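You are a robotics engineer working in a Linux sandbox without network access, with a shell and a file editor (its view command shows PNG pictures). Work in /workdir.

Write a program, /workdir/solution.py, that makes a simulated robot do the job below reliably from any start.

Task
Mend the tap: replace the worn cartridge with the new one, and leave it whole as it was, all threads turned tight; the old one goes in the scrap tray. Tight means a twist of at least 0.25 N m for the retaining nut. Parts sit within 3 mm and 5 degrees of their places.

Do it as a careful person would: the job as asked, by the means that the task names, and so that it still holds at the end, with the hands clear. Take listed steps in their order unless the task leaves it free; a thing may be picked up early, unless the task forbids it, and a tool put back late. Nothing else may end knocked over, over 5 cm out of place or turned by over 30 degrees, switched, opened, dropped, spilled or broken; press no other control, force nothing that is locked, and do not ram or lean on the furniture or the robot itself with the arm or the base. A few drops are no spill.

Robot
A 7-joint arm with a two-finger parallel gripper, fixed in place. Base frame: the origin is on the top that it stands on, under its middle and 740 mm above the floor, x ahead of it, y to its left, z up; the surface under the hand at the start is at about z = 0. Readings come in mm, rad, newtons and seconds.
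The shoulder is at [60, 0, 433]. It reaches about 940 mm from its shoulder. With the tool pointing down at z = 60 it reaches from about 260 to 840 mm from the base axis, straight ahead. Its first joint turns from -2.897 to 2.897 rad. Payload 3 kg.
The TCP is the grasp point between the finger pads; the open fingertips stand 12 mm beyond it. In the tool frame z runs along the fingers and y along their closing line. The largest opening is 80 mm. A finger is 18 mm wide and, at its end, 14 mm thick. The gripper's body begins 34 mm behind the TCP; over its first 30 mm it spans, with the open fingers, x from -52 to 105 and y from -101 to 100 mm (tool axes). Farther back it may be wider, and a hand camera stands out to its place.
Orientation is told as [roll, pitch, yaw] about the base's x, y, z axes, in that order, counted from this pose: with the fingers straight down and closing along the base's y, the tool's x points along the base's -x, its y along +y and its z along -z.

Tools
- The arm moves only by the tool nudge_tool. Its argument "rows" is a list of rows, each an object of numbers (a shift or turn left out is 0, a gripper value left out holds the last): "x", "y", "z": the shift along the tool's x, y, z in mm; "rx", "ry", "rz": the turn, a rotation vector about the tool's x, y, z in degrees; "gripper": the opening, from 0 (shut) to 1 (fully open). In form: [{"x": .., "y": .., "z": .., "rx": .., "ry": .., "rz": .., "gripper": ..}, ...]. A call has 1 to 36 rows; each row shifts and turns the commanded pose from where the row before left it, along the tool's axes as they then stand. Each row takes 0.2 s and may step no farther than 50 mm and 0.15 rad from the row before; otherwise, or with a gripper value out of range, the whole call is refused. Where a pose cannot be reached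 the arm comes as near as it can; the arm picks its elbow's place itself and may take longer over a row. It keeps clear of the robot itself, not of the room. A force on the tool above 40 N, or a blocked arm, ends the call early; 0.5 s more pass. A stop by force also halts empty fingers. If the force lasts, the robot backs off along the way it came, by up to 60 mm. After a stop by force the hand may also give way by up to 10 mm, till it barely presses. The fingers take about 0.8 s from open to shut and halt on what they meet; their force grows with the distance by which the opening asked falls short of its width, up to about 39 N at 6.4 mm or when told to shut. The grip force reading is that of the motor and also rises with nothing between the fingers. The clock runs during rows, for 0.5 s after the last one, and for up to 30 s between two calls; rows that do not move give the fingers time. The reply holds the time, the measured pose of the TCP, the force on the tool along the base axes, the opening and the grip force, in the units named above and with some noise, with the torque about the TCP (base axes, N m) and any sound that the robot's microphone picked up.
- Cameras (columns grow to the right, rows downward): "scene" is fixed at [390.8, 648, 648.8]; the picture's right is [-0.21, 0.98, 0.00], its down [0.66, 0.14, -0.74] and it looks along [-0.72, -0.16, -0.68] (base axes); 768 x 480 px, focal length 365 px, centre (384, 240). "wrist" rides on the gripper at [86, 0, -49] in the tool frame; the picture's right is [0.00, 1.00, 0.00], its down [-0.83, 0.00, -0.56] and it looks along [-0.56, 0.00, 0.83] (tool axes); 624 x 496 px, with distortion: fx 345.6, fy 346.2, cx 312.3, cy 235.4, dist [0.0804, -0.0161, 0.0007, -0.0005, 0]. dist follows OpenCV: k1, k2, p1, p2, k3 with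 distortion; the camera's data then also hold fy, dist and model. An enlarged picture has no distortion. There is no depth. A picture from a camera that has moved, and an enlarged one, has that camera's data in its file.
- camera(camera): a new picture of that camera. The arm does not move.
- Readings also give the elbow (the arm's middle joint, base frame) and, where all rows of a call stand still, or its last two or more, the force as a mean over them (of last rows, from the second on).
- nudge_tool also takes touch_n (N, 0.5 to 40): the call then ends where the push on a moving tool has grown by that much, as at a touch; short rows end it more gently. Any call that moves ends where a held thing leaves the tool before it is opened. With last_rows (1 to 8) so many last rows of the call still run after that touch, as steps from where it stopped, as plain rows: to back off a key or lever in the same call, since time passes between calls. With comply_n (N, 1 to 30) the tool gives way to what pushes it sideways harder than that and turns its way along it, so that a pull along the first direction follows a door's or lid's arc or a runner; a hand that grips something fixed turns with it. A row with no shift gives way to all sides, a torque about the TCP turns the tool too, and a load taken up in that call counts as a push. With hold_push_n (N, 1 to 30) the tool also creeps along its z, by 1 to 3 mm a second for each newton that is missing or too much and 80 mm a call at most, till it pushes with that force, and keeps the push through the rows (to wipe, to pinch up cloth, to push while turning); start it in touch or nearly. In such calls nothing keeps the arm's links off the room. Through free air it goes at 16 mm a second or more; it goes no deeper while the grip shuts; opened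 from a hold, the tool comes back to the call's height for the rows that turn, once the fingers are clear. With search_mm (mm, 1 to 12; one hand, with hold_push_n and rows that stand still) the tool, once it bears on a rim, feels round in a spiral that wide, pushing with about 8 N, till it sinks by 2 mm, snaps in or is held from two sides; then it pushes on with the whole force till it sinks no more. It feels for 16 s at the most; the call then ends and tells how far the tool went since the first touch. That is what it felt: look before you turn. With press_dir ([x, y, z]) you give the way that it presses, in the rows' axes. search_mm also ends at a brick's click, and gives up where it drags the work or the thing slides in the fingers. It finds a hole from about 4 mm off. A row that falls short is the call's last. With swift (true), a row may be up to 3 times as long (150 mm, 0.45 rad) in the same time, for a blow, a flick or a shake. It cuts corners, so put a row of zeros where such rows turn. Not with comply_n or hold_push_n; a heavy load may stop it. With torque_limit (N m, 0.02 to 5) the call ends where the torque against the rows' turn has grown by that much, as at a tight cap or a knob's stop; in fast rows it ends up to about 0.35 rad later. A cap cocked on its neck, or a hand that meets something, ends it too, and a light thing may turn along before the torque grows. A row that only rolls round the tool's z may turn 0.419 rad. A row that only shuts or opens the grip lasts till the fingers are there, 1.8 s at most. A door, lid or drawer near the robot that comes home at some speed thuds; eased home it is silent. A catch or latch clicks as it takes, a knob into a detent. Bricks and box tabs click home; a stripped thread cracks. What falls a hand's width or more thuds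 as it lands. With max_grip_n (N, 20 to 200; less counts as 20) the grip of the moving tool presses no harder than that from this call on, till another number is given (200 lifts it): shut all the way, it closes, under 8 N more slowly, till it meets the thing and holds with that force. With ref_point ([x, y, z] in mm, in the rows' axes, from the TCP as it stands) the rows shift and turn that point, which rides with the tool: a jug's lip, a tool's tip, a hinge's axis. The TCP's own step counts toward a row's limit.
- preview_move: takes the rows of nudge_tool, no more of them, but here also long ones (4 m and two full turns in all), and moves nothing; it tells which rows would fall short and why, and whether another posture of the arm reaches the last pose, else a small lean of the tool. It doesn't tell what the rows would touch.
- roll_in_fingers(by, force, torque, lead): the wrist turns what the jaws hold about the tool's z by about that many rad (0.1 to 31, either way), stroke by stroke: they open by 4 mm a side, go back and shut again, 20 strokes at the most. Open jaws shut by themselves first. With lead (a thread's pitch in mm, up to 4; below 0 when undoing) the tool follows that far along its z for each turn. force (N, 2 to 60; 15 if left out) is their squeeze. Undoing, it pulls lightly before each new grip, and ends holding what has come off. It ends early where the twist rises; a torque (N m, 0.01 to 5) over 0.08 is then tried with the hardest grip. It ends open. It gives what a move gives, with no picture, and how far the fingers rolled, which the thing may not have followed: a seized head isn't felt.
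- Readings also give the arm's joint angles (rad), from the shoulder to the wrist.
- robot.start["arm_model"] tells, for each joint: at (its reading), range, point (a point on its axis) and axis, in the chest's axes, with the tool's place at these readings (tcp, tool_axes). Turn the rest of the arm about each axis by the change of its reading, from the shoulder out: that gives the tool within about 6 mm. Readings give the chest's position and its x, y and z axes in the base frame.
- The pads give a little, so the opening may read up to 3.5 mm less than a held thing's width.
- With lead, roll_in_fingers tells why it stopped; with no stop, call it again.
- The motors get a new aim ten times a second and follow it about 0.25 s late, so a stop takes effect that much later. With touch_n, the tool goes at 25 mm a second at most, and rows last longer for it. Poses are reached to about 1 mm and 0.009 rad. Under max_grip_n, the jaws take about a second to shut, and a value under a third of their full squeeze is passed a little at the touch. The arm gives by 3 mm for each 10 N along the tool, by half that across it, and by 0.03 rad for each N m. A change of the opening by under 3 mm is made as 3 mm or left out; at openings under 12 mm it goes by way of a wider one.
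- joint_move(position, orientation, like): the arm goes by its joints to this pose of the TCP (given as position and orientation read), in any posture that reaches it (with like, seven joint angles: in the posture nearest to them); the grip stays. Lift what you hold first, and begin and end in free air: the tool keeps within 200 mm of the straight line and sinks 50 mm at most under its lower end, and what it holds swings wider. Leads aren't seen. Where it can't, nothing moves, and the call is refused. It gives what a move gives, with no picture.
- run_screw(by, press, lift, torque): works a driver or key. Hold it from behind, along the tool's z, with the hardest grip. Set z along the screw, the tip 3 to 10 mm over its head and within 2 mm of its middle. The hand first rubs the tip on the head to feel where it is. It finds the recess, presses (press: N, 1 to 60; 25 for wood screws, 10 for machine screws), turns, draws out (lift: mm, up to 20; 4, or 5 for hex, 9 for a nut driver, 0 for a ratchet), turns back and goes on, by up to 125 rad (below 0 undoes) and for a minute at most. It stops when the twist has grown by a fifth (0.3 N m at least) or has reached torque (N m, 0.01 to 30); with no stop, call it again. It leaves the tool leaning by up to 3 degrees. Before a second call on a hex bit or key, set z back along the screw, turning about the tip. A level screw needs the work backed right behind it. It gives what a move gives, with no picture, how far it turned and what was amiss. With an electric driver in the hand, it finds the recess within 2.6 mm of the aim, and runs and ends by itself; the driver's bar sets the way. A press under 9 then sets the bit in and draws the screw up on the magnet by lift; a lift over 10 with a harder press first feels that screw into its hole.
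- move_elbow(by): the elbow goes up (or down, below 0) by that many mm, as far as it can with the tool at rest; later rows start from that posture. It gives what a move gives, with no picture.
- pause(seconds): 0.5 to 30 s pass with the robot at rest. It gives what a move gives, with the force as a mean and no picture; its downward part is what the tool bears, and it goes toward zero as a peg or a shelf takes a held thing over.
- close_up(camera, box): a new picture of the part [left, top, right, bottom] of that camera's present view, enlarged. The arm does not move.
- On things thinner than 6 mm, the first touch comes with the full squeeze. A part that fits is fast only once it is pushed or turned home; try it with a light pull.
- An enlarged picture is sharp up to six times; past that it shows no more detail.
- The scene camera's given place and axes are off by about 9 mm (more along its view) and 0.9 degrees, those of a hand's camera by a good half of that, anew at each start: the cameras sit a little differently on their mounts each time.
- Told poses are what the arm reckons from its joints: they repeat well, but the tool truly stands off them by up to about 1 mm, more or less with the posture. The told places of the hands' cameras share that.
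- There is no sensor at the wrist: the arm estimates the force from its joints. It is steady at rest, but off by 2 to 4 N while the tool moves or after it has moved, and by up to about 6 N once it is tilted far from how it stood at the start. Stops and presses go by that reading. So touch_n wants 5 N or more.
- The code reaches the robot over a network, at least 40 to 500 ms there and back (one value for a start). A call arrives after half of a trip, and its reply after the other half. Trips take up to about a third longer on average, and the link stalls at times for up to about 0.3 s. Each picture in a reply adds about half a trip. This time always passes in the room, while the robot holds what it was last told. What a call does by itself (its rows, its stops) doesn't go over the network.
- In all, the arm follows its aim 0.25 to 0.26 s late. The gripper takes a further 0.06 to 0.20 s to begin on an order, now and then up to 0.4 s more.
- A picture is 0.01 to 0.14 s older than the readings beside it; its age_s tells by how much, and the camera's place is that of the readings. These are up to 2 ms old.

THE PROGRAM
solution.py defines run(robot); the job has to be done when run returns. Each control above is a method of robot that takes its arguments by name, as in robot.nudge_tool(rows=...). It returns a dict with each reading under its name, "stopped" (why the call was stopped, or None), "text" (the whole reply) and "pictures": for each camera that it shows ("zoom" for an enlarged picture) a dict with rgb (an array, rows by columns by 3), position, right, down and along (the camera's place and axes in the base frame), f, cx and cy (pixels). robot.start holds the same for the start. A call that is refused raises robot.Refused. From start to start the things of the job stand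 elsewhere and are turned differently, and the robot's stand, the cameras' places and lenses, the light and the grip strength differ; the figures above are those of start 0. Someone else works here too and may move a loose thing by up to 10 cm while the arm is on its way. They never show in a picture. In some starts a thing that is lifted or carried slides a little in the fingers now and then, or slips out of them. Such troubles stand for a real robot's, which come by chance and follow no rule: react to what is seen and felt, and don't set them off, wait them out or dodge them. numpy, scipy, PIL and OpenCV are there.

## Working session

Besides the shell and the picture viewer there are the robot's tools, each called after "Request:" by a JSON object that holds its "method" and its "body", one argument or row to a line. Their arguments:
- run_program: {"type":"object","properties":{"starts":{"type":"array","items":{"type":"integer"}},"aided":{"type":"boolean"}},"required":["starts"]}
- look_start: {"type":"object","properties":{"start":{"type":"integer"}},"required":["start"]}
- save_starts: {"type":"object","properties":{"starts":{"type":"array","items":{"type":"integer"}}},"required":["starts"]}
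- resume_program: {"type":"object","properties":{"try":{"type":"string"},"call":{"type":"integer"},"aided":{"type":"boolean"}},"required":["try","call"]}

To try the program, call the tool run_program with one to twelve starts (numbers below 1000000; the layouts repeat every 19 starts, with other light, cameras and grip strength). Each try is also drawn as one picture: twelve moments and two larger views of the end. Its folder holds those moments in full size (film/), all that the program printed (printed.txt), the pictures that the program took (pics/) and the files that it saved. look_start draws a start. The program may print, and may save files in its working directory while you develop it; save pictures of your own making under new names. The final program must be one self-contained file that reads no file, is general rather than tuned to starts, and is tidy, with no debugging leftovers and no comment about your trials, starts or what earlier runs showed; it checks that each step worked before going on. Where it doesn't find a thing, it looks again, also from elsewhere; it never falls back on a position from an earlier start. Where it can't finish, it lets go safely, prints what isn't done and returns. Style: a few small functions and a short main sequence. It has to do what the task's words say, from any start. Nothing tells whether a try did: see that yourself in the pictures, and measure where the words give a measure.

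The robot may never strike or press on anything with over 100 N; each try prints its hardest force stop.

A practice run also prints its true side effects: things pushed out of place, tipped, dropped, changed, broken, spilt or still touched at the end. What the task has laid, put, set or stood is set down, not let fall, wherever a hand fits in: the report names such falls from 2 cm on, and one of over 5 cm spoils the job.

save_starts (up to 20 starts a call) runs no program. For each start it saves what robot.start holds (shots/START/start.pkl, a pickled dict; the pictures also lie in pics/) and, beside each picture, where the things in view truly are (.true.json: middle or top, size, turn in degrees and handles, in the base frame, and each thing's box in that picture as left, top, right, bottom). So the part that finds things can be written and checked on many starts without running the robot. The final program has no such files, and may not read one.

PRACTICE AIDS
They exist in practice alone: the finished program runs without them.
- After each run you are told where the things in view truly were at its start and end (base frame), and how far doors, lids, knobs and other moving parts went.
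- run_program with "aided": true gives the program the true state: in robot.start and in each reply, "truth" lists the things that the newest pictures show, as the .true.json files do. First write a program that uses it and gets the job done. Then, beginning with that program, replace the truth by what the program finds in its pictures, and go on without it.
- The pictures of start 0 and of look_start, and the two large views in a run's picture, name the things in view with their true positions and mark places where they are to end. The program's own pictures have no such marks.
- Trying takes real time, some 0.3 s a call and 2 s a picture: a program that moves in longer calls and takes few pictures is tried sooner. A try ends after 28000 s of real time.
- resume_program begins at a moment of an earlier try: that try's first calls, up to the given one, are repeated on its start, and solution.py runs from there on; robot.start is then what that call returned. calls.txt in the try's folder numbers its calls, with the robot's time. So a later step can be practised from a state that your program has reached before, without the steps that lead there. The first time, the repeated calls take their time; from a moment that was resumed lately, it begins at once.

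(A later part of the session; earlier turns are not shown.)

View /workdir/tmp/a.png

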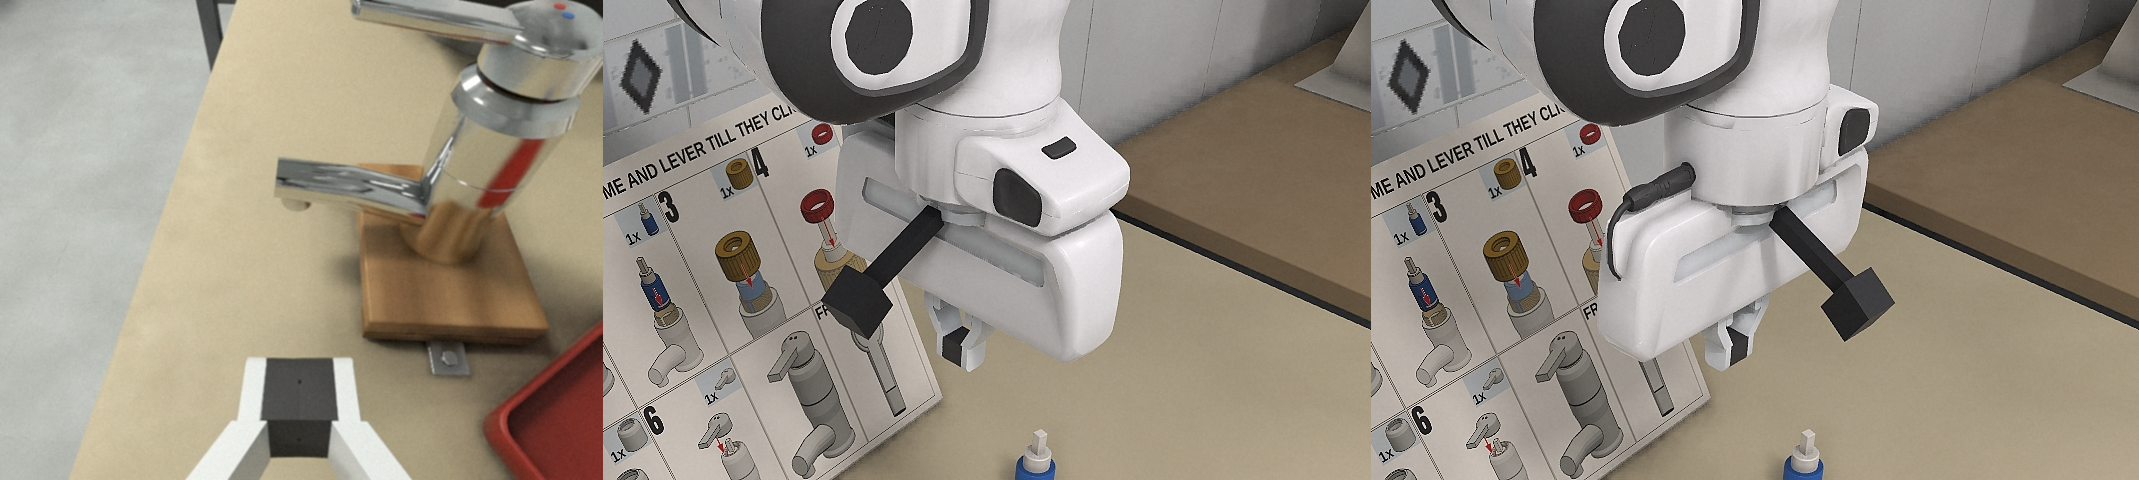

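```bash
cd /workdir; ls; ls src; cat build.sh; wc -l src/*; cat src/a_head.py
```

```text
__pycache__
build.sh
cal.py
dev.py
exp.py
exp2.py
exp26.py
exp27.py
final.py
lg
lib0.py
lib1.py
mont.py
montage.py
pics
runs
shots
show.py
solution.py
src
start0
t1.py
t10.py
t11.py
t12.py
t13.py
t14.py
t15.py
t16.py
t17.py
t18.py
t19.py
t2.py
t20.py
t21.py
t22.py
t23.py
t24.py
t25.py
t26.py
t3.py
t4.py
t5.py
t6.py
t7.py
t8.py
t9.py
tb.py
tl.py
tmp
topview.py
tv.py
x1.py
a_head.py
b_vision.py
c_hand.py
d_bench.py
debug.py
e_job.py
#!/bin/sh
cat src/[a-e]_*.py > final.py
if [ "$1" = final ]; then cp final.py solution.py; else cat final.py src/debug.py > solution.py; fi
python3 -m py_compile solution.py && wc -l final.py
  144 src/a_head.py
  195 src/b_vision.py
  212 src/c_hand.py
  200 src/d_bench.py
   64 src/debug.py
  360 src/e_job.py
 1175 total
"""Mend the mixer tap: strip it, swap the cartridge and build it up again.

Lengths are in mm and angles in degrees. A pose is (x, y, z, yaw, lean_x, lean_y) in the
base frame. A part's frame lies in the middle of its foot, z up, x toward its rib or handle.
The hand's frame lies in the TCP, z up the fingers, x the way that its camera looks.
"""
from contextlib import suppress
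from dataclasses import dataclass, replace
from itertools import product
from operator import itemgetter

import cv2
import numpy as np
from scipy import ndimage
from scipy.optimize import least_squares
from scipy.spatial.transform import Rotation


@dataclass(eq=False)
class Part:
    name: str
    outline: tuple      # (radius, height) all round the section of its round body
    rims: tuple         # (radius, height) of the circles that show as edges
    waist: float        # height at which the fingers take it
    grip: float         # height of the TCP over its foot when it is held upright
    entry: float        # height of its foot where it enters its close fit on the tap
    seat: float         # height of its foot when it is home
    proud: float = 0    # how far over that it rests until it is screwed or pressed down
    boxes: tuple = ()   # its square pieces: x from, to, half width, z from, to, rise along x
    dots: tuple = ()    # middles of its printed dots

    def __post_init__(self):
        outline = np.array(self.outline, float)
        section = np.vstack([np.linspace(a, b, int(np.hypot(*(b - a)) / 2.2) + 2)[:-1]
                             for a, b in zip(outline, np.roll(outline, -1, 0))] + [outline[0]])
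        self.mesh = lathe(section)
        self.normals = np.cross(self.mesh[1:, 1:] - self.mesh[:-1, :-1], self.mesh[1:, :-1] - self.mesh[:-1, 1:])
        self.solid = cv2.erode(cv2.fillPoly(np.zeros((600, 300), np.uint8), [np.int32(outline * 10 + 3)], 1), np.ones((5, 5)))
        lines = list(lathe(np.array(self.rims))) + [dot + lathe(np.array([[2.2, 0]]))[0, ::3] for dot in self.dots]
        for back, front, side, low, high, rise in self.boxes:
            corners = np.array(list(product((back, front), (-side, side), (low, high))))
            lines += [np.linspace(a, b, int((b - a).sum() / 2.2) + 3)[1:-1] @ [[1, 0, rise], [0, 1, 0], [0, 0, 1]]
                      for a, b in product(corners, corners) if (a != b).sum() == 1 and (a <= b).all()]
        self.lines = np.concatenate([[line[:-1], line[1:]] for line in lines], 1)
        self.body = self.mesh[::2, ::4].reshape(-1, 3)
        self.skin = np.vstack([self.body, self.lines[0, ::2]])
        (self.radius, self.height), self.keyed = outline.max(0), bool(self.boxes)

    def inside(self, points):
        x, y, z = np.moveaxis(points, -1, 0)
        solid = self.solid[np.clip(z * 10 + 3.5, 0, 599).astype(int), np.clip(np.hypot(x, y) * 10 + 3.5, 5, 299).astype(int)] > 0
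        for back, front, side, low, high, rise in self.boxes:
            solid |= (x > back + .15) & (x < front - .15) & (abs(y) < side - .15) & (abs(z - rise * x - (low + high) / 2) < (high - low) / 2 - .15)
        return solid


def lathe(section):
    """The circles of points that some (radius, height) sweep round the z axis."""
    angles = np.linspace(0, 2 * np.pi, 73)
    return np.stack(np.broadcast_arrays(section[:, :1] * np.cos(angles), section[:, :1] * np.sin(angles), section[:, 1:]), -1)


LEVER = Part("lever", ((0, 0), (21.6, 0), (22.25, .9), (22.25, 17.6), (21.9, 19), (21.2, 19.9), (13, 23.3), (0, 24.5)),
             ((21.6, 0), (22.25, .9)), waist=9, grip=13, entry=163, seat=151, proud=1.5,
             boxes=((16, 81, 8.4, 16, 19.6, .125), (-5, 5, 5, 0, .1, 0)), dots=((0, -4, 25.1), (0, 4, 25.1)))
DOME = Part("dome", ((26.2, 0), (28, 0), (28, 33), (25.8, 40.4), (20.5, 44.9), (17.7, 44.9), (17.7, 43), (26.2, 33)),
            ((26.2, 0), (28.1, 0), (27.9, 33), (25.8, 40.4), (20.5, 44.9), (17.7, 44.9)), waist=20.5, grip=28.5, entry=136, seat=104, proud=1.5)
RING = Part("limiter ring", ((13, 0), (15.75, 0), (16.35, .7), (16.35, 8.4), (15.75, 9.1), (13, 9.1)),
            ((13.05, 0), (16.2, .3), (15.75, 9.1), (13.05, 9)), waist=5.3, grip=13.3, entry=145, seat=136)
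NUT = Part("retaining nut", ((21.3, 0), (24.3, 0), (24.9, .8), (24.9, 27.4), (24.3, 28.2), (12.9, 28.2), (12.9, 24), (21.3, 24)),
           ((21.3, 0), (24.8, .8), (24.3, 28.2), (12.9, 28.2), (12.9, 24)), waist=17.5, grip=25.5, entry=122, seat=108, proud=6)
CARTRIDGE = dict(outline=((0, 0), (17.5, 0), (17.5, 39.5), (17.1, 40), (12.05, 40), (12.05, 53), (11.1, 54), (0, 54)),
                 rims=((17.4, .2), (17.5, 3.6), (17.45, 7.8), (17.1, 40), (12.1, 40), (12.05, 53), (11.1, 54)),
                 boxes=((-4.45, 4.45, 4.45, 54, 73.8, 0), (17.5, 20.2, 2.25, 1.2, 23.9, 0)), waist=32.3, grip=40.3, entry=117, seat=92)
WORN, NEW = Part("worn cartridge", **CARTRIDGE), Part("new cartridge", **CARTRIDGE)
PARTS = (LEVER, DOME, RING, NUT, WORN, NEW)


class Trouble(Exception):
    """A step did not work."""


# ---------------------------------------------------------------- geometry

def wrap(angle):
    return (angle + 180) % 360 - 180


def heading(angle):
    return np.stack([np.cos(np.radians(angle)), np.sin(np.radians(angle))], -1)


def bearing(vector):
    return np.degrees(np.arctan2(vector[..., 1], vector[..., 0]))


def length(vector):
    return np.linalg.norm(vector, axis=-1)


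def posed(place, yaw=0, lean=0):
    """The pose at a place that faces the way of yaw, with its top leaning that way by lean."""
    return np.stack(np.broadcast_arrays(*np.transpose(place), yaw, *lean * heading(yaw + 90).T), -1).astype(float)


def raised(pose, by):
    return pose + [0, 0, by, 0, 0, 0]


def frame(pose):
    """The 4 x 4 matrix of a pose, or of each pose in an array."""
    pose = np.asarray(pose, float)
    lean = Rotation.from_rotvec(pose[..., [4, 5, 5]] * [1, 1, 0], degrees=True)
    yaw = Rotation.from_rotvec(pose[..., [3, 3, 3]] * [0, 0, 1], degrees=True)
    matrix = np.zeros(pose.shape[:-1] + (4, 4))
    matrix[..., :3, :3], matrix[..., :3, 3], matrix[..., 3, 3] = (lean * yaw).as_matrix(), pose[..., :3], 1
    return matrix


def tilt(matrix):
    return np.degrees(np.arccos(np.clip(matrix[..., 2, 2], -1, 1)))


def pose_of(matrix, near_yaw=0):
    """The pose of a 4 x 4 matrix (or of each), with its yaw counted within half a turn of near_yaw."""
    lean = np.cross([0, 0, 1], matrix[..., :3, 2]) / np.sinc(tilt(matrix) / 180)[..., None]
    yaw = near_yaw + wrap(bearing(Rotation.from_rotvec(-lean).apply(matrix[..., :3, 0])) - near_yaw)
    return np.concatenate([matrix[..., :3, 3], yaw[..., None], np.degrees(lean[..., :2])], -1)


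def along(by):
    """The frame that lies so far along the z axis."""
    return frame(posed([0, 0, by]))


def carry(matrix, points):
    """Points of a frame, told in the axes that the frame is told in."""
    shift = matrix[..., None, :3, 3] if np.ndim(points) > 1 else matrix[:3, 3]
    return points @ np.swapaxes(matrix[..., :3, :3], -1, -2) + shift


def lattice(*spans):
    """All combinations of some values, one to a row."""
    return np.array(list(product(*spans)), float)
```

```bash
cd /workdir; cat src/b_vision.py
```

```text
# ---------------------------------------------------------------- pictures

class View:
    """A picture of the hand's camera, with the error of its mount (shift, turn) taken out."""

    def __init__(self, picture, mount):
        self.picture, self.rgb, self.f = picture, picture["rgb"].astype(np.float32), picture["f"]
        self.centre, self.known_edges = np.array([picture["cx"], picture["cy"]]), {}
        self.remount(mount)

    def remount(self, mount):
        told = np.array([self.picture[axis] for axis in ("right", "down", "along")], float)
        self.eye = np.array(self.picture["position"]) + mount[:3] @ told
        self.axes = Rotation.from_rotvec(mount[3:], degrees=True).as_matrix() @ told
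        return self

    def project(self, points):
        seen = (points - self.eye) @ self.axes.T
        return self.centre + self.f * seen[..., :2] / np.maximum(seen[..., 2:], 1)

    def scale(self, point):
        """Pixels to the mm at a point."""
        return self.f / ((point - self.eye) @ self.axes[2])

    def sample(self, image, points, outside=0):
        pixels = self.project(points).astype(np.float32)
        return cv2.remap(image, pixels, None, cv2.INTER_LINEAR, borderValue=(outside,) * 4)

    def edges(self, blur):
        """The products xx, xy and yy of the picture's slopes, summed over its colours."""
        blur = 1.2 ** round(np.log(max(blur, 1)) / np.log(1.2))
        if blur not in self.known_edges:
            smooth = cv2.GaussianBlur(np.log(self.rgb + 20), (0, 0), blur)
            x, y = (cv2.Sobel(smooth, -1, *order) * (blur / 8) for order in ((1, 0), (0, 1)))
            self.known_edges[blur] = np.dstack([(a * b).sum(2) for a, b in ((x, x), (x, y), (y, y))])
        return self.known_edges[blur]

    def tints(self):
        """Red over green and green over blue, as logarithms: shade hardly changes them."""
        return -np.diff(np.log(cv2.GaussianBlur(self.rgb, (0, 0), 1) + 4), axis=2)

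    def changes(self, earlier):
        """1 where the picture differs from an earlier one that was taken from the same place."""
        pixels = np.dstack(np.meshgrid(*map(range, self.rgb.shape[1::-1])))
        points = self.eye + np.pad(pixels - self.centre, ((0, 0), (0, 0), (0, 1)), constant_values=self.f) @ self.axes
        before, now = np.log(earlier.sample(earlier.rgb, points) + 20), np.log(cv2.blur(self.rgb, (2, 2)) + 20)
        return np.float32(np.maximum(now - cv2.dilate(before, None), cv2.erode(before, None) - now).max(2) > .2)


def level_grid(centre, half, step):
    span = np.arange(-half, half + step / 2, step)
    return np.stack(np.broadcast_arrays(centre[0] + span[:, None], centre[1] + span, centre[2]), -1)


def disc(outer, inner=-1):
    """A filter that takes the mean between two radii, given in cells."""
    distance = np.hypot(*np.mgrid[-int(outer):int(outer) + 1, -int(outer):int(outer) + 1])
    inside = (distance <= outer) & (distance > inner)
    return (inside / inside.sum()).astype(np.float32)


def peaks(score, apart, least):
    """Cells of the local maxima above least, the best first."""
    cells = np.argwhere((score == ndimage.maximum_filter(score, apart)) & (score > least))
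    return cells[np.argsort(-score[tuple(cells.T)])]


def dot_middle(colour, cell, step):
    """The middle of a dot to a fraction of a cell, from a circle fitted to its edge."""
    rays, radii = heading(np.arange(0, 360, 10)), np.arange(1.2, 3.3, .05)
    for _ in range(3):
        spokes = ndimage.map_coordinates(colour, (cell + rays[:, None] * radii[:, None] / step).T, order=1)
        fall = np.clip(-np.diff(spokes, axis=0), 0, None) ** 3 + 1e-9
        edge = (radii[1:] + radii[:-1]) / 2 @ fall / fall.sum(0)
        circle = least_squares(lambda c: rays @ c[:2] + c[2] - edge, [0, 0, 2.2], loss="soft_l1", f_scale=.05)
        cell = cell + circle.x[:2] / step
    return cell


def find_dots(view, centre, half):
    """The lever's red and blue dot on the level of centre, or None."""
    step = .2 if half < 40 else .4
    grid = level_grid(centre, half, step)
    red, green, blue = cv2.split(cv2.GaussianBlur(view.sample(view.rgb, grid), (0, 0), 1))
    colours, found = (red - (green + blue) / 2, blue - (red + green) / 2), []
    for colour in colours:
        around = cv2.dilate(colour, np.uint8(disc(3.9 / step, 3.4 / step) > 0))
        score = cv2.filter2D(colour, -1, disc(1.8 / step)) - around
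        found.append([(score[tuple(cell)], cell) for cell in peaks(score, int(3 / step), 10)[:20]])
    pairs = [(min(a, b), p, q) for (a, p), (b, q) in product(*found) if abs(np.hypot(*(p - q)) * step - 8) < 1.5]
    if not pairs:
        return None
    cells = max(pairs, key=lambda pair: pair[0])[1:]
    return np.array([grid[0, 0] + np.r_[dot_middle(colour, cell, step) * step, 0]
                     for colour, cell in zip(colours, cells)])


# ---------------------------------------------------------------- fitting a part's edges to a picture

def strokes(part, eye):
    """Short lines (from, to) along the edges and contours of a part that the eye can see, in the part's frame."""
    mesh = part.mesh[:-1, :-1]
    facing = (part.normals * (eye - mesh)).sum(-1) > 0
    lines = [part.lines]
    for axis, ends in enumerate((part.mesh[:-1, 1:], part.mesh[1:, :-1])):
        contour = (facing != np.roll(facing, 1, axis)) & (np.hypot(mesh[..., 0], mesh[..., 1]) > 5)
        lines.append([mesh[contour], ends[contour]])
    lines = np.concatenate(lines, 1)
    rays = eye - lines.mean(0)
    steps = np.r_[np.arange(1, 10), np.arange(10, 70, 2)][:, None, None] / np.linalg.norm(rays, axis=1, keepdims=True)
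    return lines[:, ~part.inside(lines.mean(0) + steps * rays).any(0)]


def slopes(edges, pixels, ends):
    """The squared slope of a picture at some pixels, across and along the strokes with these ends."""
    xx, xy, yy = cv2.split(cv2.remap(edges, np.float32(pixels), None, cv2.INTER_LINEAR))
    x, y = heading(bearing(ends[1] - ends[0])).T
    lengthwise = np.maximum(xx * x * x + 2 * xy * x * y + yy * y * y, 0)
    return np.maximum(xx + yy - lengthwise, 0) + 1e-4, lengthwise + 1e-4


def agreement(view, part, frames, blur, every=1):
    """How well each of a part's strokes lies on an edge, for each of some frames that are turned alike."""
    middle = frames[len(frames) // 2]
    lines = strokes(part, carry(np.linalg.inv(middle), view.eye))[:, ::every]
    edges = view.edges(blur * view.scale(middle[:3, 3]))
    across, lengthwise = slopes(edges, view.project(carry(frames, lines.mean(0))), view.project(carry(middle, lines)))
    return np.log(across / lengthwise)


def fit(views, part, guess, pivot, spread):
    """How well a part fits at best, and its frame then. A guess is moved by about spread in the pivot's axes."""
    def placed(offsets):
        return pivot @ frame(offsets * np.array(spread)) @ np.linalg.inv(pivot) @ guess

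    def score(offsets, blur):
        return np.mean([agreement(view, part, placed(offsets), blur).mean(1) for view in views], 0)

    offset, cloud, chance = np.zeros(6), np.eye(6) / 4, np.random.default_rng(0)
    for blur, count in zip(np.repeat([.9, .5, .3], 3), [2000] + [300] * 8):
        offsets = np.insert(chance.multivariate_normal(offset, cloud, count), count // 2, offset, 0)
        best = offsets[np.argsort(.05 * (offsets ** 2).sum(1) - score(offsets, blur))[:25]]
        offset, cloud = best.mean(0), 2 * np.cov(best.T)
    for reach in (.6, .45, .3, .3):
        gauges = [nearest_edges(view, part, placed(offset), reach) for view in views]
        offset = least_squares(lambda o: np.concatenate([o] + [gauge(placed(o)) / .15 for gauge in gauges]),
                               offset, loss="soft_l1").x
    return score(offset[None], .2)[0], placed(offset)


def nearest_edges(view, part, matrix, reach):
    """Find the edge beside each stroke; gives a function that tells for a frame how far (mm) they lie off them."""
    lines, scale = strokes(part, carry(np.linalg.inv(matrix), view.eye)), view.scale(matrix[:3, 3])
    ends, steps = view.project(carry(matrix, lines)), np.linspace(-1, 1, 21)[:, None] * max(2.5, reach * scale)
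    normal = heading(bearing(ends[1] - ends[0]) + 90)
    across, lengthwise = slopes(view.edges(1.2), ends.mean(0) + steps[..., None] * normal, ends)
    peak = (across / across.max(0)) ** 6
    found = ends.mean(0) + normal * ((steps * peak).sum(0) / peak.sum(0))[:, None]
    weight = np.clip(np.log(across.max(0) / lengthwise.max(0)) / 3, 0, 1) * (across.argmax(0) % 20 > 0) / scale
    return lambda moved: ((view.project(carry(moved, lines.mean(0))) - found) * normal).sum(1) * weight


def scan(views, part, matrix, shifts, blur=1.5):
    """The best of some shifts of a frame: its rough score, and the shifted frame."""
    frames = np.tile(matrix, (len(shifts), 1, 1))
    frames[:, :3, 3] += shifts
    scores = sum(each.mean(1) * each.shape[1] ** .2 for each in
                 (agreement(view, part, frames, blur, 1 + int(1.5 * blur)) for view in views))
    return scores.max(), frames[scores.argmax()]


def best_roll(views, part, matrix, blur):
    """The best turn of a keyed part about its own axis: its rough score, and the turned frame."""
    shifts = lattice((-blur, 0, blur), (-blur, 0, blur), [0])
    return max((scan(views, part, matrix @ frame(posed([0, 0, 0], yaw)), shifts, blur) for yaw in range(0, 360, 5)),
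               key=itemgetter(0))


def recognise(views, part, place, shifts):
    """Try a part in every attitude, resting at some shifts from a place; gives its best fit."""
    def refined(matrix):
        return fit(views, part, matrix, matrix @ along(part.height / 2), [3, 3, 3, 6 * part.keyed, 9, 9])

    body, rough, guesses = replace(part, boxes=(), dots=()), [], []
    for matrix in frame(posed([0, 0, 0], 137.5 * np.arange(251), np.degrees(np.arccos(np.linspace(1, -1, 251))))):
        matrix[:3, 3] = place - np.r_[matrix[:2, 2] * part.height / 2, (part.body @ matrix[2, :3]).min()]
        rough.append(scan(views, body, matrix, shifts))
    for _, matrix in sorted(rough, key=itemgetter(0), reverse=True):
        if len(guesses) < 12 and all((abs(matrix - other)[:3, 2:] > [.3, 8]).any() for other in guesses):
            guesses.append(matrix)
    if not part.keyed:
        return max(map(refined, guesses[:6]), key=itemgetter(0))
    rough = sorted((best_roll(views, part, matrix, 1.5) for matrix in guesses), key=itemgetter(0))
    _, matrix = max((refined(matrix) for _, matrix in rough[-6:]), key=itemgetter(0))
    return refined(best_roll(views, part, matrix, .4)[1])
```

```bash
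cd /workdir; cat src/c_hand.py src/d_bench.py
```

```text
# ---------------------------------------------------------------- the arm

SHOULDER = np.array([60, 0, 433])
HIGH = 235                      # TCP height at which the empty hand travels
WRIST_RANGE = (-100, 190)       # the hand's yaw, counted from the arm's direction
TOOL_AXES = np.array([-1, 1, -1])
ROW_KEYS = ("x", "y", "z", "rx", "ry", "rz")
CAMERA_PLACE = np.array([-86, 0, 49])
CAMERA_AXES = np.array([[0, 1, 0], [.8261, 0, .5636], [.5636, 0, -.8261]])
HAND_BOXES = ((-24, 24, 0, 101, 34), (0, 44, 0, 45, 34), (-32, 58, 0, 45, 52), (-105, 0, 0, 14, 46),
              (-45, 58, 0, 101, 100), (-100, 100, 0, 100, 175))    # x from, to, half width from, to, z from


def reach_of(place):
    return length(place[..., :2] - SHOULDER[:2])


def direction_of(place):
    return bearing(place[..., :2] - SHOULDER[:2])


def round_shoulder(radius, direction, z):
    return np.r_[SHOULDER[:2] + radius * heading(direction), z]


def wrist_turn(pose):
    """How far a pose of the hand turns the wrist from the middle of its range."""
    return wrap(pose[..., 3] - direction_of(pose) - np.mean(WRIST_RANGE))


def within_range(pose):
    """The same pose, with its yaw counted from the middle of the wrist's range."""
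    return np.r_[pose[:3], direction_of(pose) + np.mean(WRIST_RANGE) + wrist_turn(pose), pose[4:]]


def strain(pose):
    """How near a pose of the hand comes to the limits of the arm: over 1 it is out of reach."""
    up = frame(pose)[..., :3, 2]
    arm = SHOULDER - pose[..., :3] - 210 * up
    stretch = np.hypot(length(np.cross(arm, up)) - 88, (arm * up).sum(-1))
    outward, sideways = (np.sum(pose[..., 4:] * heading(direction_of(pose) + turn), -1) for turn in (90, 0))
    return np.max([abs(wrist_turn(pose)) / (np.ptp(WRIST_RANGE) / 2), (stretch - 540) / 155,
                   1 - (outward + (reach_of(pose) - 280) / 9) / 20, abs(sideways) / (35 + np.maximum(outward, 0))], 0)


def hand_boxes(width, tip=12):
    """Boxes, open upward, that hold the hand when its fingers stand open round something so wide."""
    inner = width / 2 + 1
    return np.array(((-10, 10, inner, inner + 21, -tip), (-11, 11, inner, inner + 30, 12)) + HAND_BOXES)


def room(points, frames, boxes):
    """How far some points stay outside the hand's boxes, for each of its frames."""
    rooms = []
    for some in np.array_split(np.linalg.inv(frames), len(frames) // 100 + 1):
        x, y, z = np.float32(carry(some, points).T)
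        rooms.append(np.min([np.max([back - x, x - front, inner - abs(y), abs(y) - outer, bottom - z], 0).min(0)
                             for back, front, inner, outer, bottom in np.float32(boxes)], 0))
    return np.concatenate(rooms)


def lowest(frames, boxes):
    """The height of the lowest corner of the hand's boxes, for each of its frames."""
    corners = [lattice((back, front), (-outer, outer), [bottom]) for back, front, _, outer, bottom in boxes]
    return carry(frames, np.vstack(corners))[..., 2].min(-1)


def width_in(part, held):
    """How wide a part is between the fingers, for a frame that it has in the hand (or for each)."""
    return np.ptp(carry(held, part.body)[..., 1], axis=-1)


class Hand:
    """The arm, its gripper and its camera.

    pose and frame tell where the hand is, and aim where it has been sent to. load is the width
    of the part that it holds, held the part's frame in the hand, and high the height at which
    it travels. The pictures tell its place more truly than the readings do, so the readings are
    corrected by the offsets that the last pictures showed.
    """

    def __init__(self, robot):
        self.robot, self.mount, self.offsets = robot, np.zeros(6), [np.zeros(3)]
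        self.load, self.held, self.high, self.heard = None, None, HIGH, ""
        self.read(robot.start)
        self.first, self.aim = self.take(robot.start["pictures"]["wrist"]), self.pose

    def read(self, reply):
        self.joints, self.gap, self.twist = reply["joint angles"], reply["finger_gap"], reply["torque"][2]
        self.told = np.array(reply["position"])
        self.heard += str(reply.get("heard", ""))
        self.stand(Rotation.from_euler("xyz", reply["orientation"]).as_matrix(),
                   self.told + np.mean(self.offsets[-3:], 0))

    def stand(self, axes, place):
        self.frame = np.vstack([np.c_[axes, place], [0, 0, 0, 1]])
        self.pose = pose_of(self.frame, np.degrees(self.joints[0] + self.joints[2] - self.joints[6]))

    def take(self, picture):
        """Learn the hand's place from a picture; gives its view and the hand's frame."""
        axes = np.array([picture[axis] for axis in ("right", "down", "along")]).T @ CAMERA_AXES
        self.stand(axes, picture["position"] - axes @ CAMERA_PLACE)
        self.offsets.append(self.pose[:3] - self.told)
        return View(picture, self.mount), self.frame

    def look(self, point=None, half=0):
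        """The camera's whole view, or an enlarged one of half mm to each side of a point."""
        view, then = self.first
        size = np.array(view.rgb.shape[1::-1])
        middle = reach = size / 2
        if point is not None:
            point = carry(then @ np.linalg.inv(self.frame), point)
            reach = np.clip(size * half * view.scale(point) / size[1], size / 20, size / 2)
            middle = np.clip(view.remount(self.mount).project(point), reach, size - reach)
        box = np.r_[middle - reach, middle + reach].round().astype(int).tolist()
        return self.take(self.robot.close_up(camera="wrist", box=box)["pictures"]["zoom"])[0]

    def command(self, control, goal, **arguments):
        """Call a control that is to end at goal; tells why it was stopped, if it was."""
        try:
            reply = control(**arguments)
        except self.robot.Refused as refusal:
            raise Trouble(f"a move was refused: {refusal}")
        self.read(reply)
        astray = reply["stopped"] or length(self.pose - goal) > 5
        self.aim = self.pose.copy() if astray else goal + (self.pose - goal) / 3
        if self.load and (self.gap < self.load - 4 or "left the tool" in str(reply["stopped"])):
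            raise Trouble("a part slipped out of the fingers")
        return reply["stopped"]

    def follow(self, path, **options):
        frames, rows = frame(path), []
        for step in np.linalg.inv(frames[:-1]) @ frames[1:]:
            turn = Rotation.from_matrix(step[:3, :3]).as_rotvec(degrees=True)
            rows.append(dict(zip(ROW_KEYS, np.r_[step[:3, 3] * TOOL_AXES, turn * TOOL_AXES].tolist())))
        for first in range(0, len(rows), 36):
            goal = np.array(path[min(first + 36, len(rows))])
            stopped = self.command(self.robot.nudge_tool, goal, rows=rows[first:first + 36], **options)
            if stopped:
                return stopped
        return None

    def steps_to(self, goal, step, turn=7.5):
        way = goal - self.aim
        return int(max(length(way[:3]) / step, length(way[3:]) / turn)) + 2

    def line(self, goal, step=35, **options):
        return self.follow(np.linspace(self.aim, goal, self.steps_to(goal, step)), **options)

    def rise(self, by, step=35, **options):
        return self.line(raised(self.aim, by), step, **options)

    def clear(self):
        """Go straight up to where the hand is clear of the work."""
        if self.aim[2] < self.high - 3 and self.rise(self.high - self.aim[2], 25):
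            raise Trouble("the hand was stopped on its way up")

    def reach(self, goal, step=35):
        """Go to a pose in free air."""
        for _ in range(3):
            if self.line(goal, step):
                break
            if length(self.pose - goal) < 2.5:
                return
        raise Trouble("the arm did not get to a place")

    def swing(self, goal):
        ends = [np.r_[reach_of(pose), direction_of(pose), pose[2:]] for pose in (self.aim, goal)]
        arc = np.linspace(*ends, self.steps_to(goal, 33))
        if self.follow([np.r_[round_shoulder(*pose[:3]), pose[3:]] for pose in arc]):
            raise Trouble("the arm was stopped on its way")
        if length(self.pose - goal) > 3:
            self.reach(goal)

    def travel(self, goal):
        """Rise, swing round the shoulder over everything, and end over the goal."""
        self.clear()
        if max(abs(self.joints[2]), abs(self.joints[4])) > 1.3 and tilt(self.frame) < 10:
            self.unwind()
        elif abs(self.joints[2]) > .5:
            self.command(self.robot.move_elbow, self.aim, by=150)
        self.swing(within_range(raised(goal, max(self.high - goal[2], 0))))

    def unwind(self):
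        """Turn a twisted arm back, at a place where the upper arm stands upright."""
        direction = direction_of(self.pose)
        goal = posed(round_shoulder(480, direction, 300), direction + 45)
        self.swing(goal)
        like = [np.radians(direction), 0, 0, self.joints[3], 0, self.joints[5], np.radians(-45)]
        self.command(self.robot.joint_move, goal, position=goal[:3].tolist(), like=np.array(like).tolist(),
                     orientation=[0, 0, float(np.radians(wrap(goal[3])))])

    def roll(self, angle, step=22, **options):
        """Turn about the upright fingers; a positive angle is counter-clockwise seen from above."""
        count = min(int(abs(angle) / step) + 1, 36)
        goal, rows = self.aim + [0, 0, 0, angle, 0, 0], [{"rz": float(-angle / count)}] * count
        return self.command(self.robot.nudge_tool, goal, rows=rows, **options)

    def fingers(self, gap):
        self.command(self.robot.nudge_tool, self.aim, rows=[{"gripper": float(min(gap / 80, 1))}, {"x": 0}])

    def shut(self, width):
        self.fingers(0)
        if abs(self.gap + 1 - width) > 3:
            raise Trouble("the fingers missed the part")
        self.load = self.gap

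    def release(self, by=16):
        self.load, self.high = None, HIGH
        self.fingers(self.gap + by)


# ---------------------------------------------------------------- finding the things on the table

CELL = 5
FLOOR_PLAN = level_grid([100, 0, 0], 900, CELL)
WITHIN_REACH = abs(reach_of(FLOOR_PLAN) - 550) < 330
DOT_HEIGHT = LEVER.seat + LEVER.dots[0][2]
TRAY_FLOOR, BLOCK_TOP = 4, 30
MOUNT_VIEWS = ((45, 0, 0, 290), (45, 70, 0, 250), (-45, 0, 60, 300), (-45, 0, 0, 230), (0, 0, 0, 205),
               (90, 0, 0, 230), (135, 0, -60, 300), (135, 50, 0, 225), (170, 0, 0, 205))  # turn, ahead, left, z
TAP_POINTS = np.vstack([
    lattice(np.linspace(-55, 55, 15), np.linspace(-68, 68, 19), [BLOCK_TOP]), lattice((-12, 0, 12), (-90, -79, 79, 90), [7]),
    lathe(np.array([(26, z) for z in range(40, 105, 8)] + [(21, 117)]))[:, ::4].reshape(-1, 3),
    lattice(range(28, 117, 8), (-12, 0, 12), (39, 51, 63)) @ [[1, 0, .25], [0, 1, 0], [0, 0, 1]]])
TRAY_POINTS = np.vstack([lattice(np.linspace(-75, 75, 21), (-55, -51, 51, 55), [28]),
                         lattice((-75, -71, 71, 75), np.linspace(-55, 55, 15), [28])])


def seen_from_above(view, image, z):
    """An image of a view laid on the floor plan at a height; NaN where the view does not reach."""
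    return view.sample(image, FLOOR_PLAN + [0, 0, z], outside=np.nan)


def look_round(hand, direction):
    """Views to all four sides from high over the table."""
    for turn in (-90, 0, 90, 180):
        hand.travel(posed(round_shoulder(430, direction, 375), direction + turn))
        yield hand.look()


def is_blue(red, yellow):
    """Whether tints, counted from the table's, are those of the new cartridge."""
    return (red < -.3) & (yellow < -.4)


def wood_blocks(view):
    """Places that are browner than the table around them, as the tap's block is."""
    red, yellow = cv2.split(seen_from_above(view, view.tints(), 30))
    seen = np.float32(np.isfinite(red) & (red < .55))
    brown = np.nan_to_num(np.clip(np.minimum(red + .08, yellow), .1, .45)) * seen

    def mean(*radii):
        weights = disc(*np.divide(radii, CELL))
        share = cv2.filter2D(seen, -1, weights)
        return np.where(share > .3, cv2.filter2D(brown, -1, weights) / np.maximum(share, .3), np.nan)

    score = np.nan_to_num(mean(60) - mean(130, 90)) * WITHIN_REACH
    return [FLOOR_PLAN[tuple(cell)] for cell in peaks(score, 25, .04)[:3]]


def search_tap(hand):
    """Look round until a wooden block with the lever's dots over it shows; gives their middle."""
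    for direction in direction_of(hand.pose) * np.array([1, .6, .2]) + [0, 15, -15]:
        for view in look_round(hand, np.clip(direction, -120, 110)):
            for place in wood_blocks(view):
                top = place + [0, 0, DOT_HEIGHT]
                dots = find_dots(hand.look(top, 105), top, 100)
                if dots is not None and find_dots(hand.look(dots[0], 40), dots[0], 15) is not None:
                    return dots.mean(0)
    raise Trouble("the tap was not found")


def calibrate(hand, top):
    """Look at the dots from all round to fit the camera's mount; gives the tap's axis and its spout's way."""
    sightings, direction = [], direction_of(top)
    for number, (turn, ahead, left, z) in enumerate(MOUNT_VIEWS):
        pose = posed(carry(frame(posed([*top[:2], 0], direction + turn)), [ahead, left, z]), direction + turn)
        hand.swing(pose)
        view = hand.look(top, 40)
        dots = find_dots(view, top, 28)
        if dots is not None:
            sightings.append((view, view.project(dots)))
            top, spout = dots.mean(0), bearing(dots[1] - dots[0]) - 90
        if len(sightings) < .6 * number:
            raise Trouble("the lever could not be measured")

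    def misses(guess):
        dots = carry(frame(posed([*guess[6:8], LEVER.seat], guess[8])), np.array(LEVER.dots))
        return np.ravel([(view.remount(guess[:6]).project(dots) - seen) / view.scale(top) for view, seen in sightings])

    best = least_squares(misses, np.r_[np.zeros(6), top[:2], spout], loss="soft_l1", f_scale=.3)
    if np.median(abs(best.fun)) > .5:
        raise Trouble("the views of the lever do not agree")
    hand.mount = best.x[:6]
    return posed([*best.x[6:8], 0], best.x[8])


def distance_from(place):
    return length(FLOOR_PLAN[..., :2] - place[:2])


class Bench:
    """What is known of the table: the tap, the tray, where it is bare and the frames of the loose parts."""

    def __init__(self, hand):
        self.hand, self.tap = hand, calibrate(hand, search_tap(hand))
        self.surveys, self.bare, self.tried = {}, np.zeros(FLOOR_PLAN.shape[:2], bool), []
        for direction in direction_of(self.tap) + np.array([0, 20, -20]):
            views = self.survey(direction)
            trays, cartridges = self.trays(views), self.cartridges(views)
            if trays and cartridges:
                self.tray, self.places = trays[0], {NEW: frame(posed([*cartridges[0], 0]))}
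                return
        raise Trouble("the scrap tray or the new cartridge was not found")

    def survey(self, direction):
        """Look round once more and note where the table is bare; gives all views so far."""
        self.surveys[direction] = list(look_round(self.hand, direction))
        views, around = sum(self.surveys.values(), []), abs(distance_from(self.tap) - 150) < 40
        self.tint = np.nanmedian([seen_from_above(view, view.tints(), 0)[around] for view in views], axis=(0, 1))
        for view in views:
            bare = np.float32(length(view.tints() - self.tint) < .08)
            self.bare |= ndimage.binary_opening(seen_from_above(view, bare, 0) > .9, iterations=2)
        return views

    def patches(self, views, coloured, z, size):
        """Where views show a colour with bare table about it, the strongest first; and the maps of that colour."""
        maps = [np.nan_to_num(seen_from_above(view, np.float32(coloured(*cv2.split(view.tints() - self.tint))), z))
                for view in views]
        near_table = ndimage.distance_transform_edt(~self.bare) * CELL < 40 + size
        score = np.max([ndimage.gaussian_filter(shown, size / CELL) for shown in maps], 0) * near_table * WITHIN_REACH
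        return [FLOOR_PLAN[tuple(cell)][:2] for cell in peaks(score, 15, .3)], maps

    def cartridges(self, views):
        return self.patches(views, is_blue, 22, 12)[0]

    def trays(self, views):
        """Poses of the red patches that show whole."""
        places, maps = self.patches(views, lambda red, yellow: red > .5, 22, 35)
        found = []
        for place in places:
            shown = max((ndimage.binary_opening(red > .5, iterations=5) & (distance_from(place) < 115) for red in maps), key=np.sum)
            middle, (long, short), yaw = cv2.minAreaRect(np.float32(FLOOR_PLAN[shown][:, :2]))
            if shown.sum() * CELL ** 2 > 13000:
                found.append(posed([*middle, 0], yaw + 90 * (short > long)))
        return found

    def glance(self):
        """Take a picture and note where it shows the tray and the new cartridge; tells if it shows the tray."""
        view = self.hand.look()
        trays = [tray for tray in self.trays([view]) if length(tray[:2] - self.tray[:2]) < 200]
        if trays:
            self.tray = trays[0]
        if NEW in self.places:
            last = self.places[NEW][:2, 3]
            found = [place for place in self.cartridges([view]) if length(place - view.eye[:2]) < 300]
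            if found and min(length(found - last)) > 30:
                self.places[NEW] = frame(posed([*min(found, key=lambda place: length(place - last)), 0]))
        return bool(trays)

    def changed_places(self, part):
        """Places on the table that look other than they first did, but for those of the other loose parts."""
        maps = [seen_from_above(view, view.changes(earlier), 20) for direction, views in self.surveys.items()
                for earlier, view in zip(views, look_round(self.hand, direction))]
        change = ndimage.gaussian_filter(np.nansum(maps, 0) / (np.isfinite(maps).sum(0) + .3), 8 / CELL) * WITHIN_REACH
        for other, matrix in self.places.items():
            change *= (other is part) | (distance_from(matrix[:3, 3]) > 45)
        merit = np.where(change > .35, change - distance_from(self.places[part][:3, 3]) / 800, -np.inf)
        while np.isfinite(merit.max()):
            place = FLOOR_PLAN.reshape(-1, 3)[merit.argmax()]
            merit[distance_from(place) < 45] = -np.inf
            yield place

    def obstacles(self, but, near):
        """Points on all that stands on the table within the hand's span of some place, but for one part."""
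        ahead = (FLOOR_PLAN[..., :2] - self.tap[:2]) @ heading(self.tap[3]) > 120
        tall = ndimage.binary_opening(~self.bare, disc(85 / CELL) > 0, border_value=1)
        tall = ndimage.binary_dilation(tall, iterations=25 // CELL, mask=~self.bare) & ~ahead
        heights = np.minimum(ndimage.distance_transform_edt(tall) * CELL * 3.5, 300)
        heights[(abs(FLOOR_PLAN[..., :2] - [-27, 47]) < 180).all(-1)] = 110     # the robot's stand
        slopes = (FLOOR_PLAN + heights[..., None] * [0, 0, 1])[::2, ::2].reshape(-1, 3)
        points = [slopes[abs(slopes[:, 2] - 150) < 150], carry(frame(self.tap), TAP_POINTS), carry(frame(self.tray), TRAY_POINTS)]
        points += [carry(self.places.get(part, self.home(part)), part.skin[::3]) for part in PARTS if part is not but]
        points = np.vstack(points)
        return points[length(points[:, :2] - near[:2]) < 270]

    def home(self, part):
        return frame(raised(self.tap, part.seat))

    def doubt(self, poses):
        """How often the hand has been near each of some poses in vain."""
        return sum((length(frame(poses) - frame(tried))[:, :3].max(1) < 8) & (abs(wrap(poses[:, 3] - tried[3])) < 25)
                   for tried in self.tried)

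    def free_spots(self, part):
        """Places on the bare table near the tap, and how good each is to carry a part to."""
        border, far = ndimage.distance_transform_edt(self.bare) * CELL, distance_from(self.tap)
        usable = (border > part.radius + 12) & (far < 400) & (distance_from(self.tray) > 90)
        usable &= (FLOOR_PLAN[..., :2] % 15 == FLOOR_PLAN[0, 0, :2] % 15).all(-1)
        spots = FLOOR_PLAN[usable]
        way = (np.linspace(self.tap[:3], spots, 12) - FLOOR_PLAN[0, 0])[..., :2] / CELL
        merit = .25 * np.minimum(border, 70)[usable] - .1 * far[usable] + 15 * self.bare[tuple(way.astype(int).T)].mean(1)
        if NEW in self.places:
            merit += .2 * np.minimum(distance_from(self.places[NEW][:3, 3]), 130)[usable]
        return spots, merit

    def shun(self, place):
        """Stand nothing at a place any more."""
        self.bare &= distance_from(place) > 40
```

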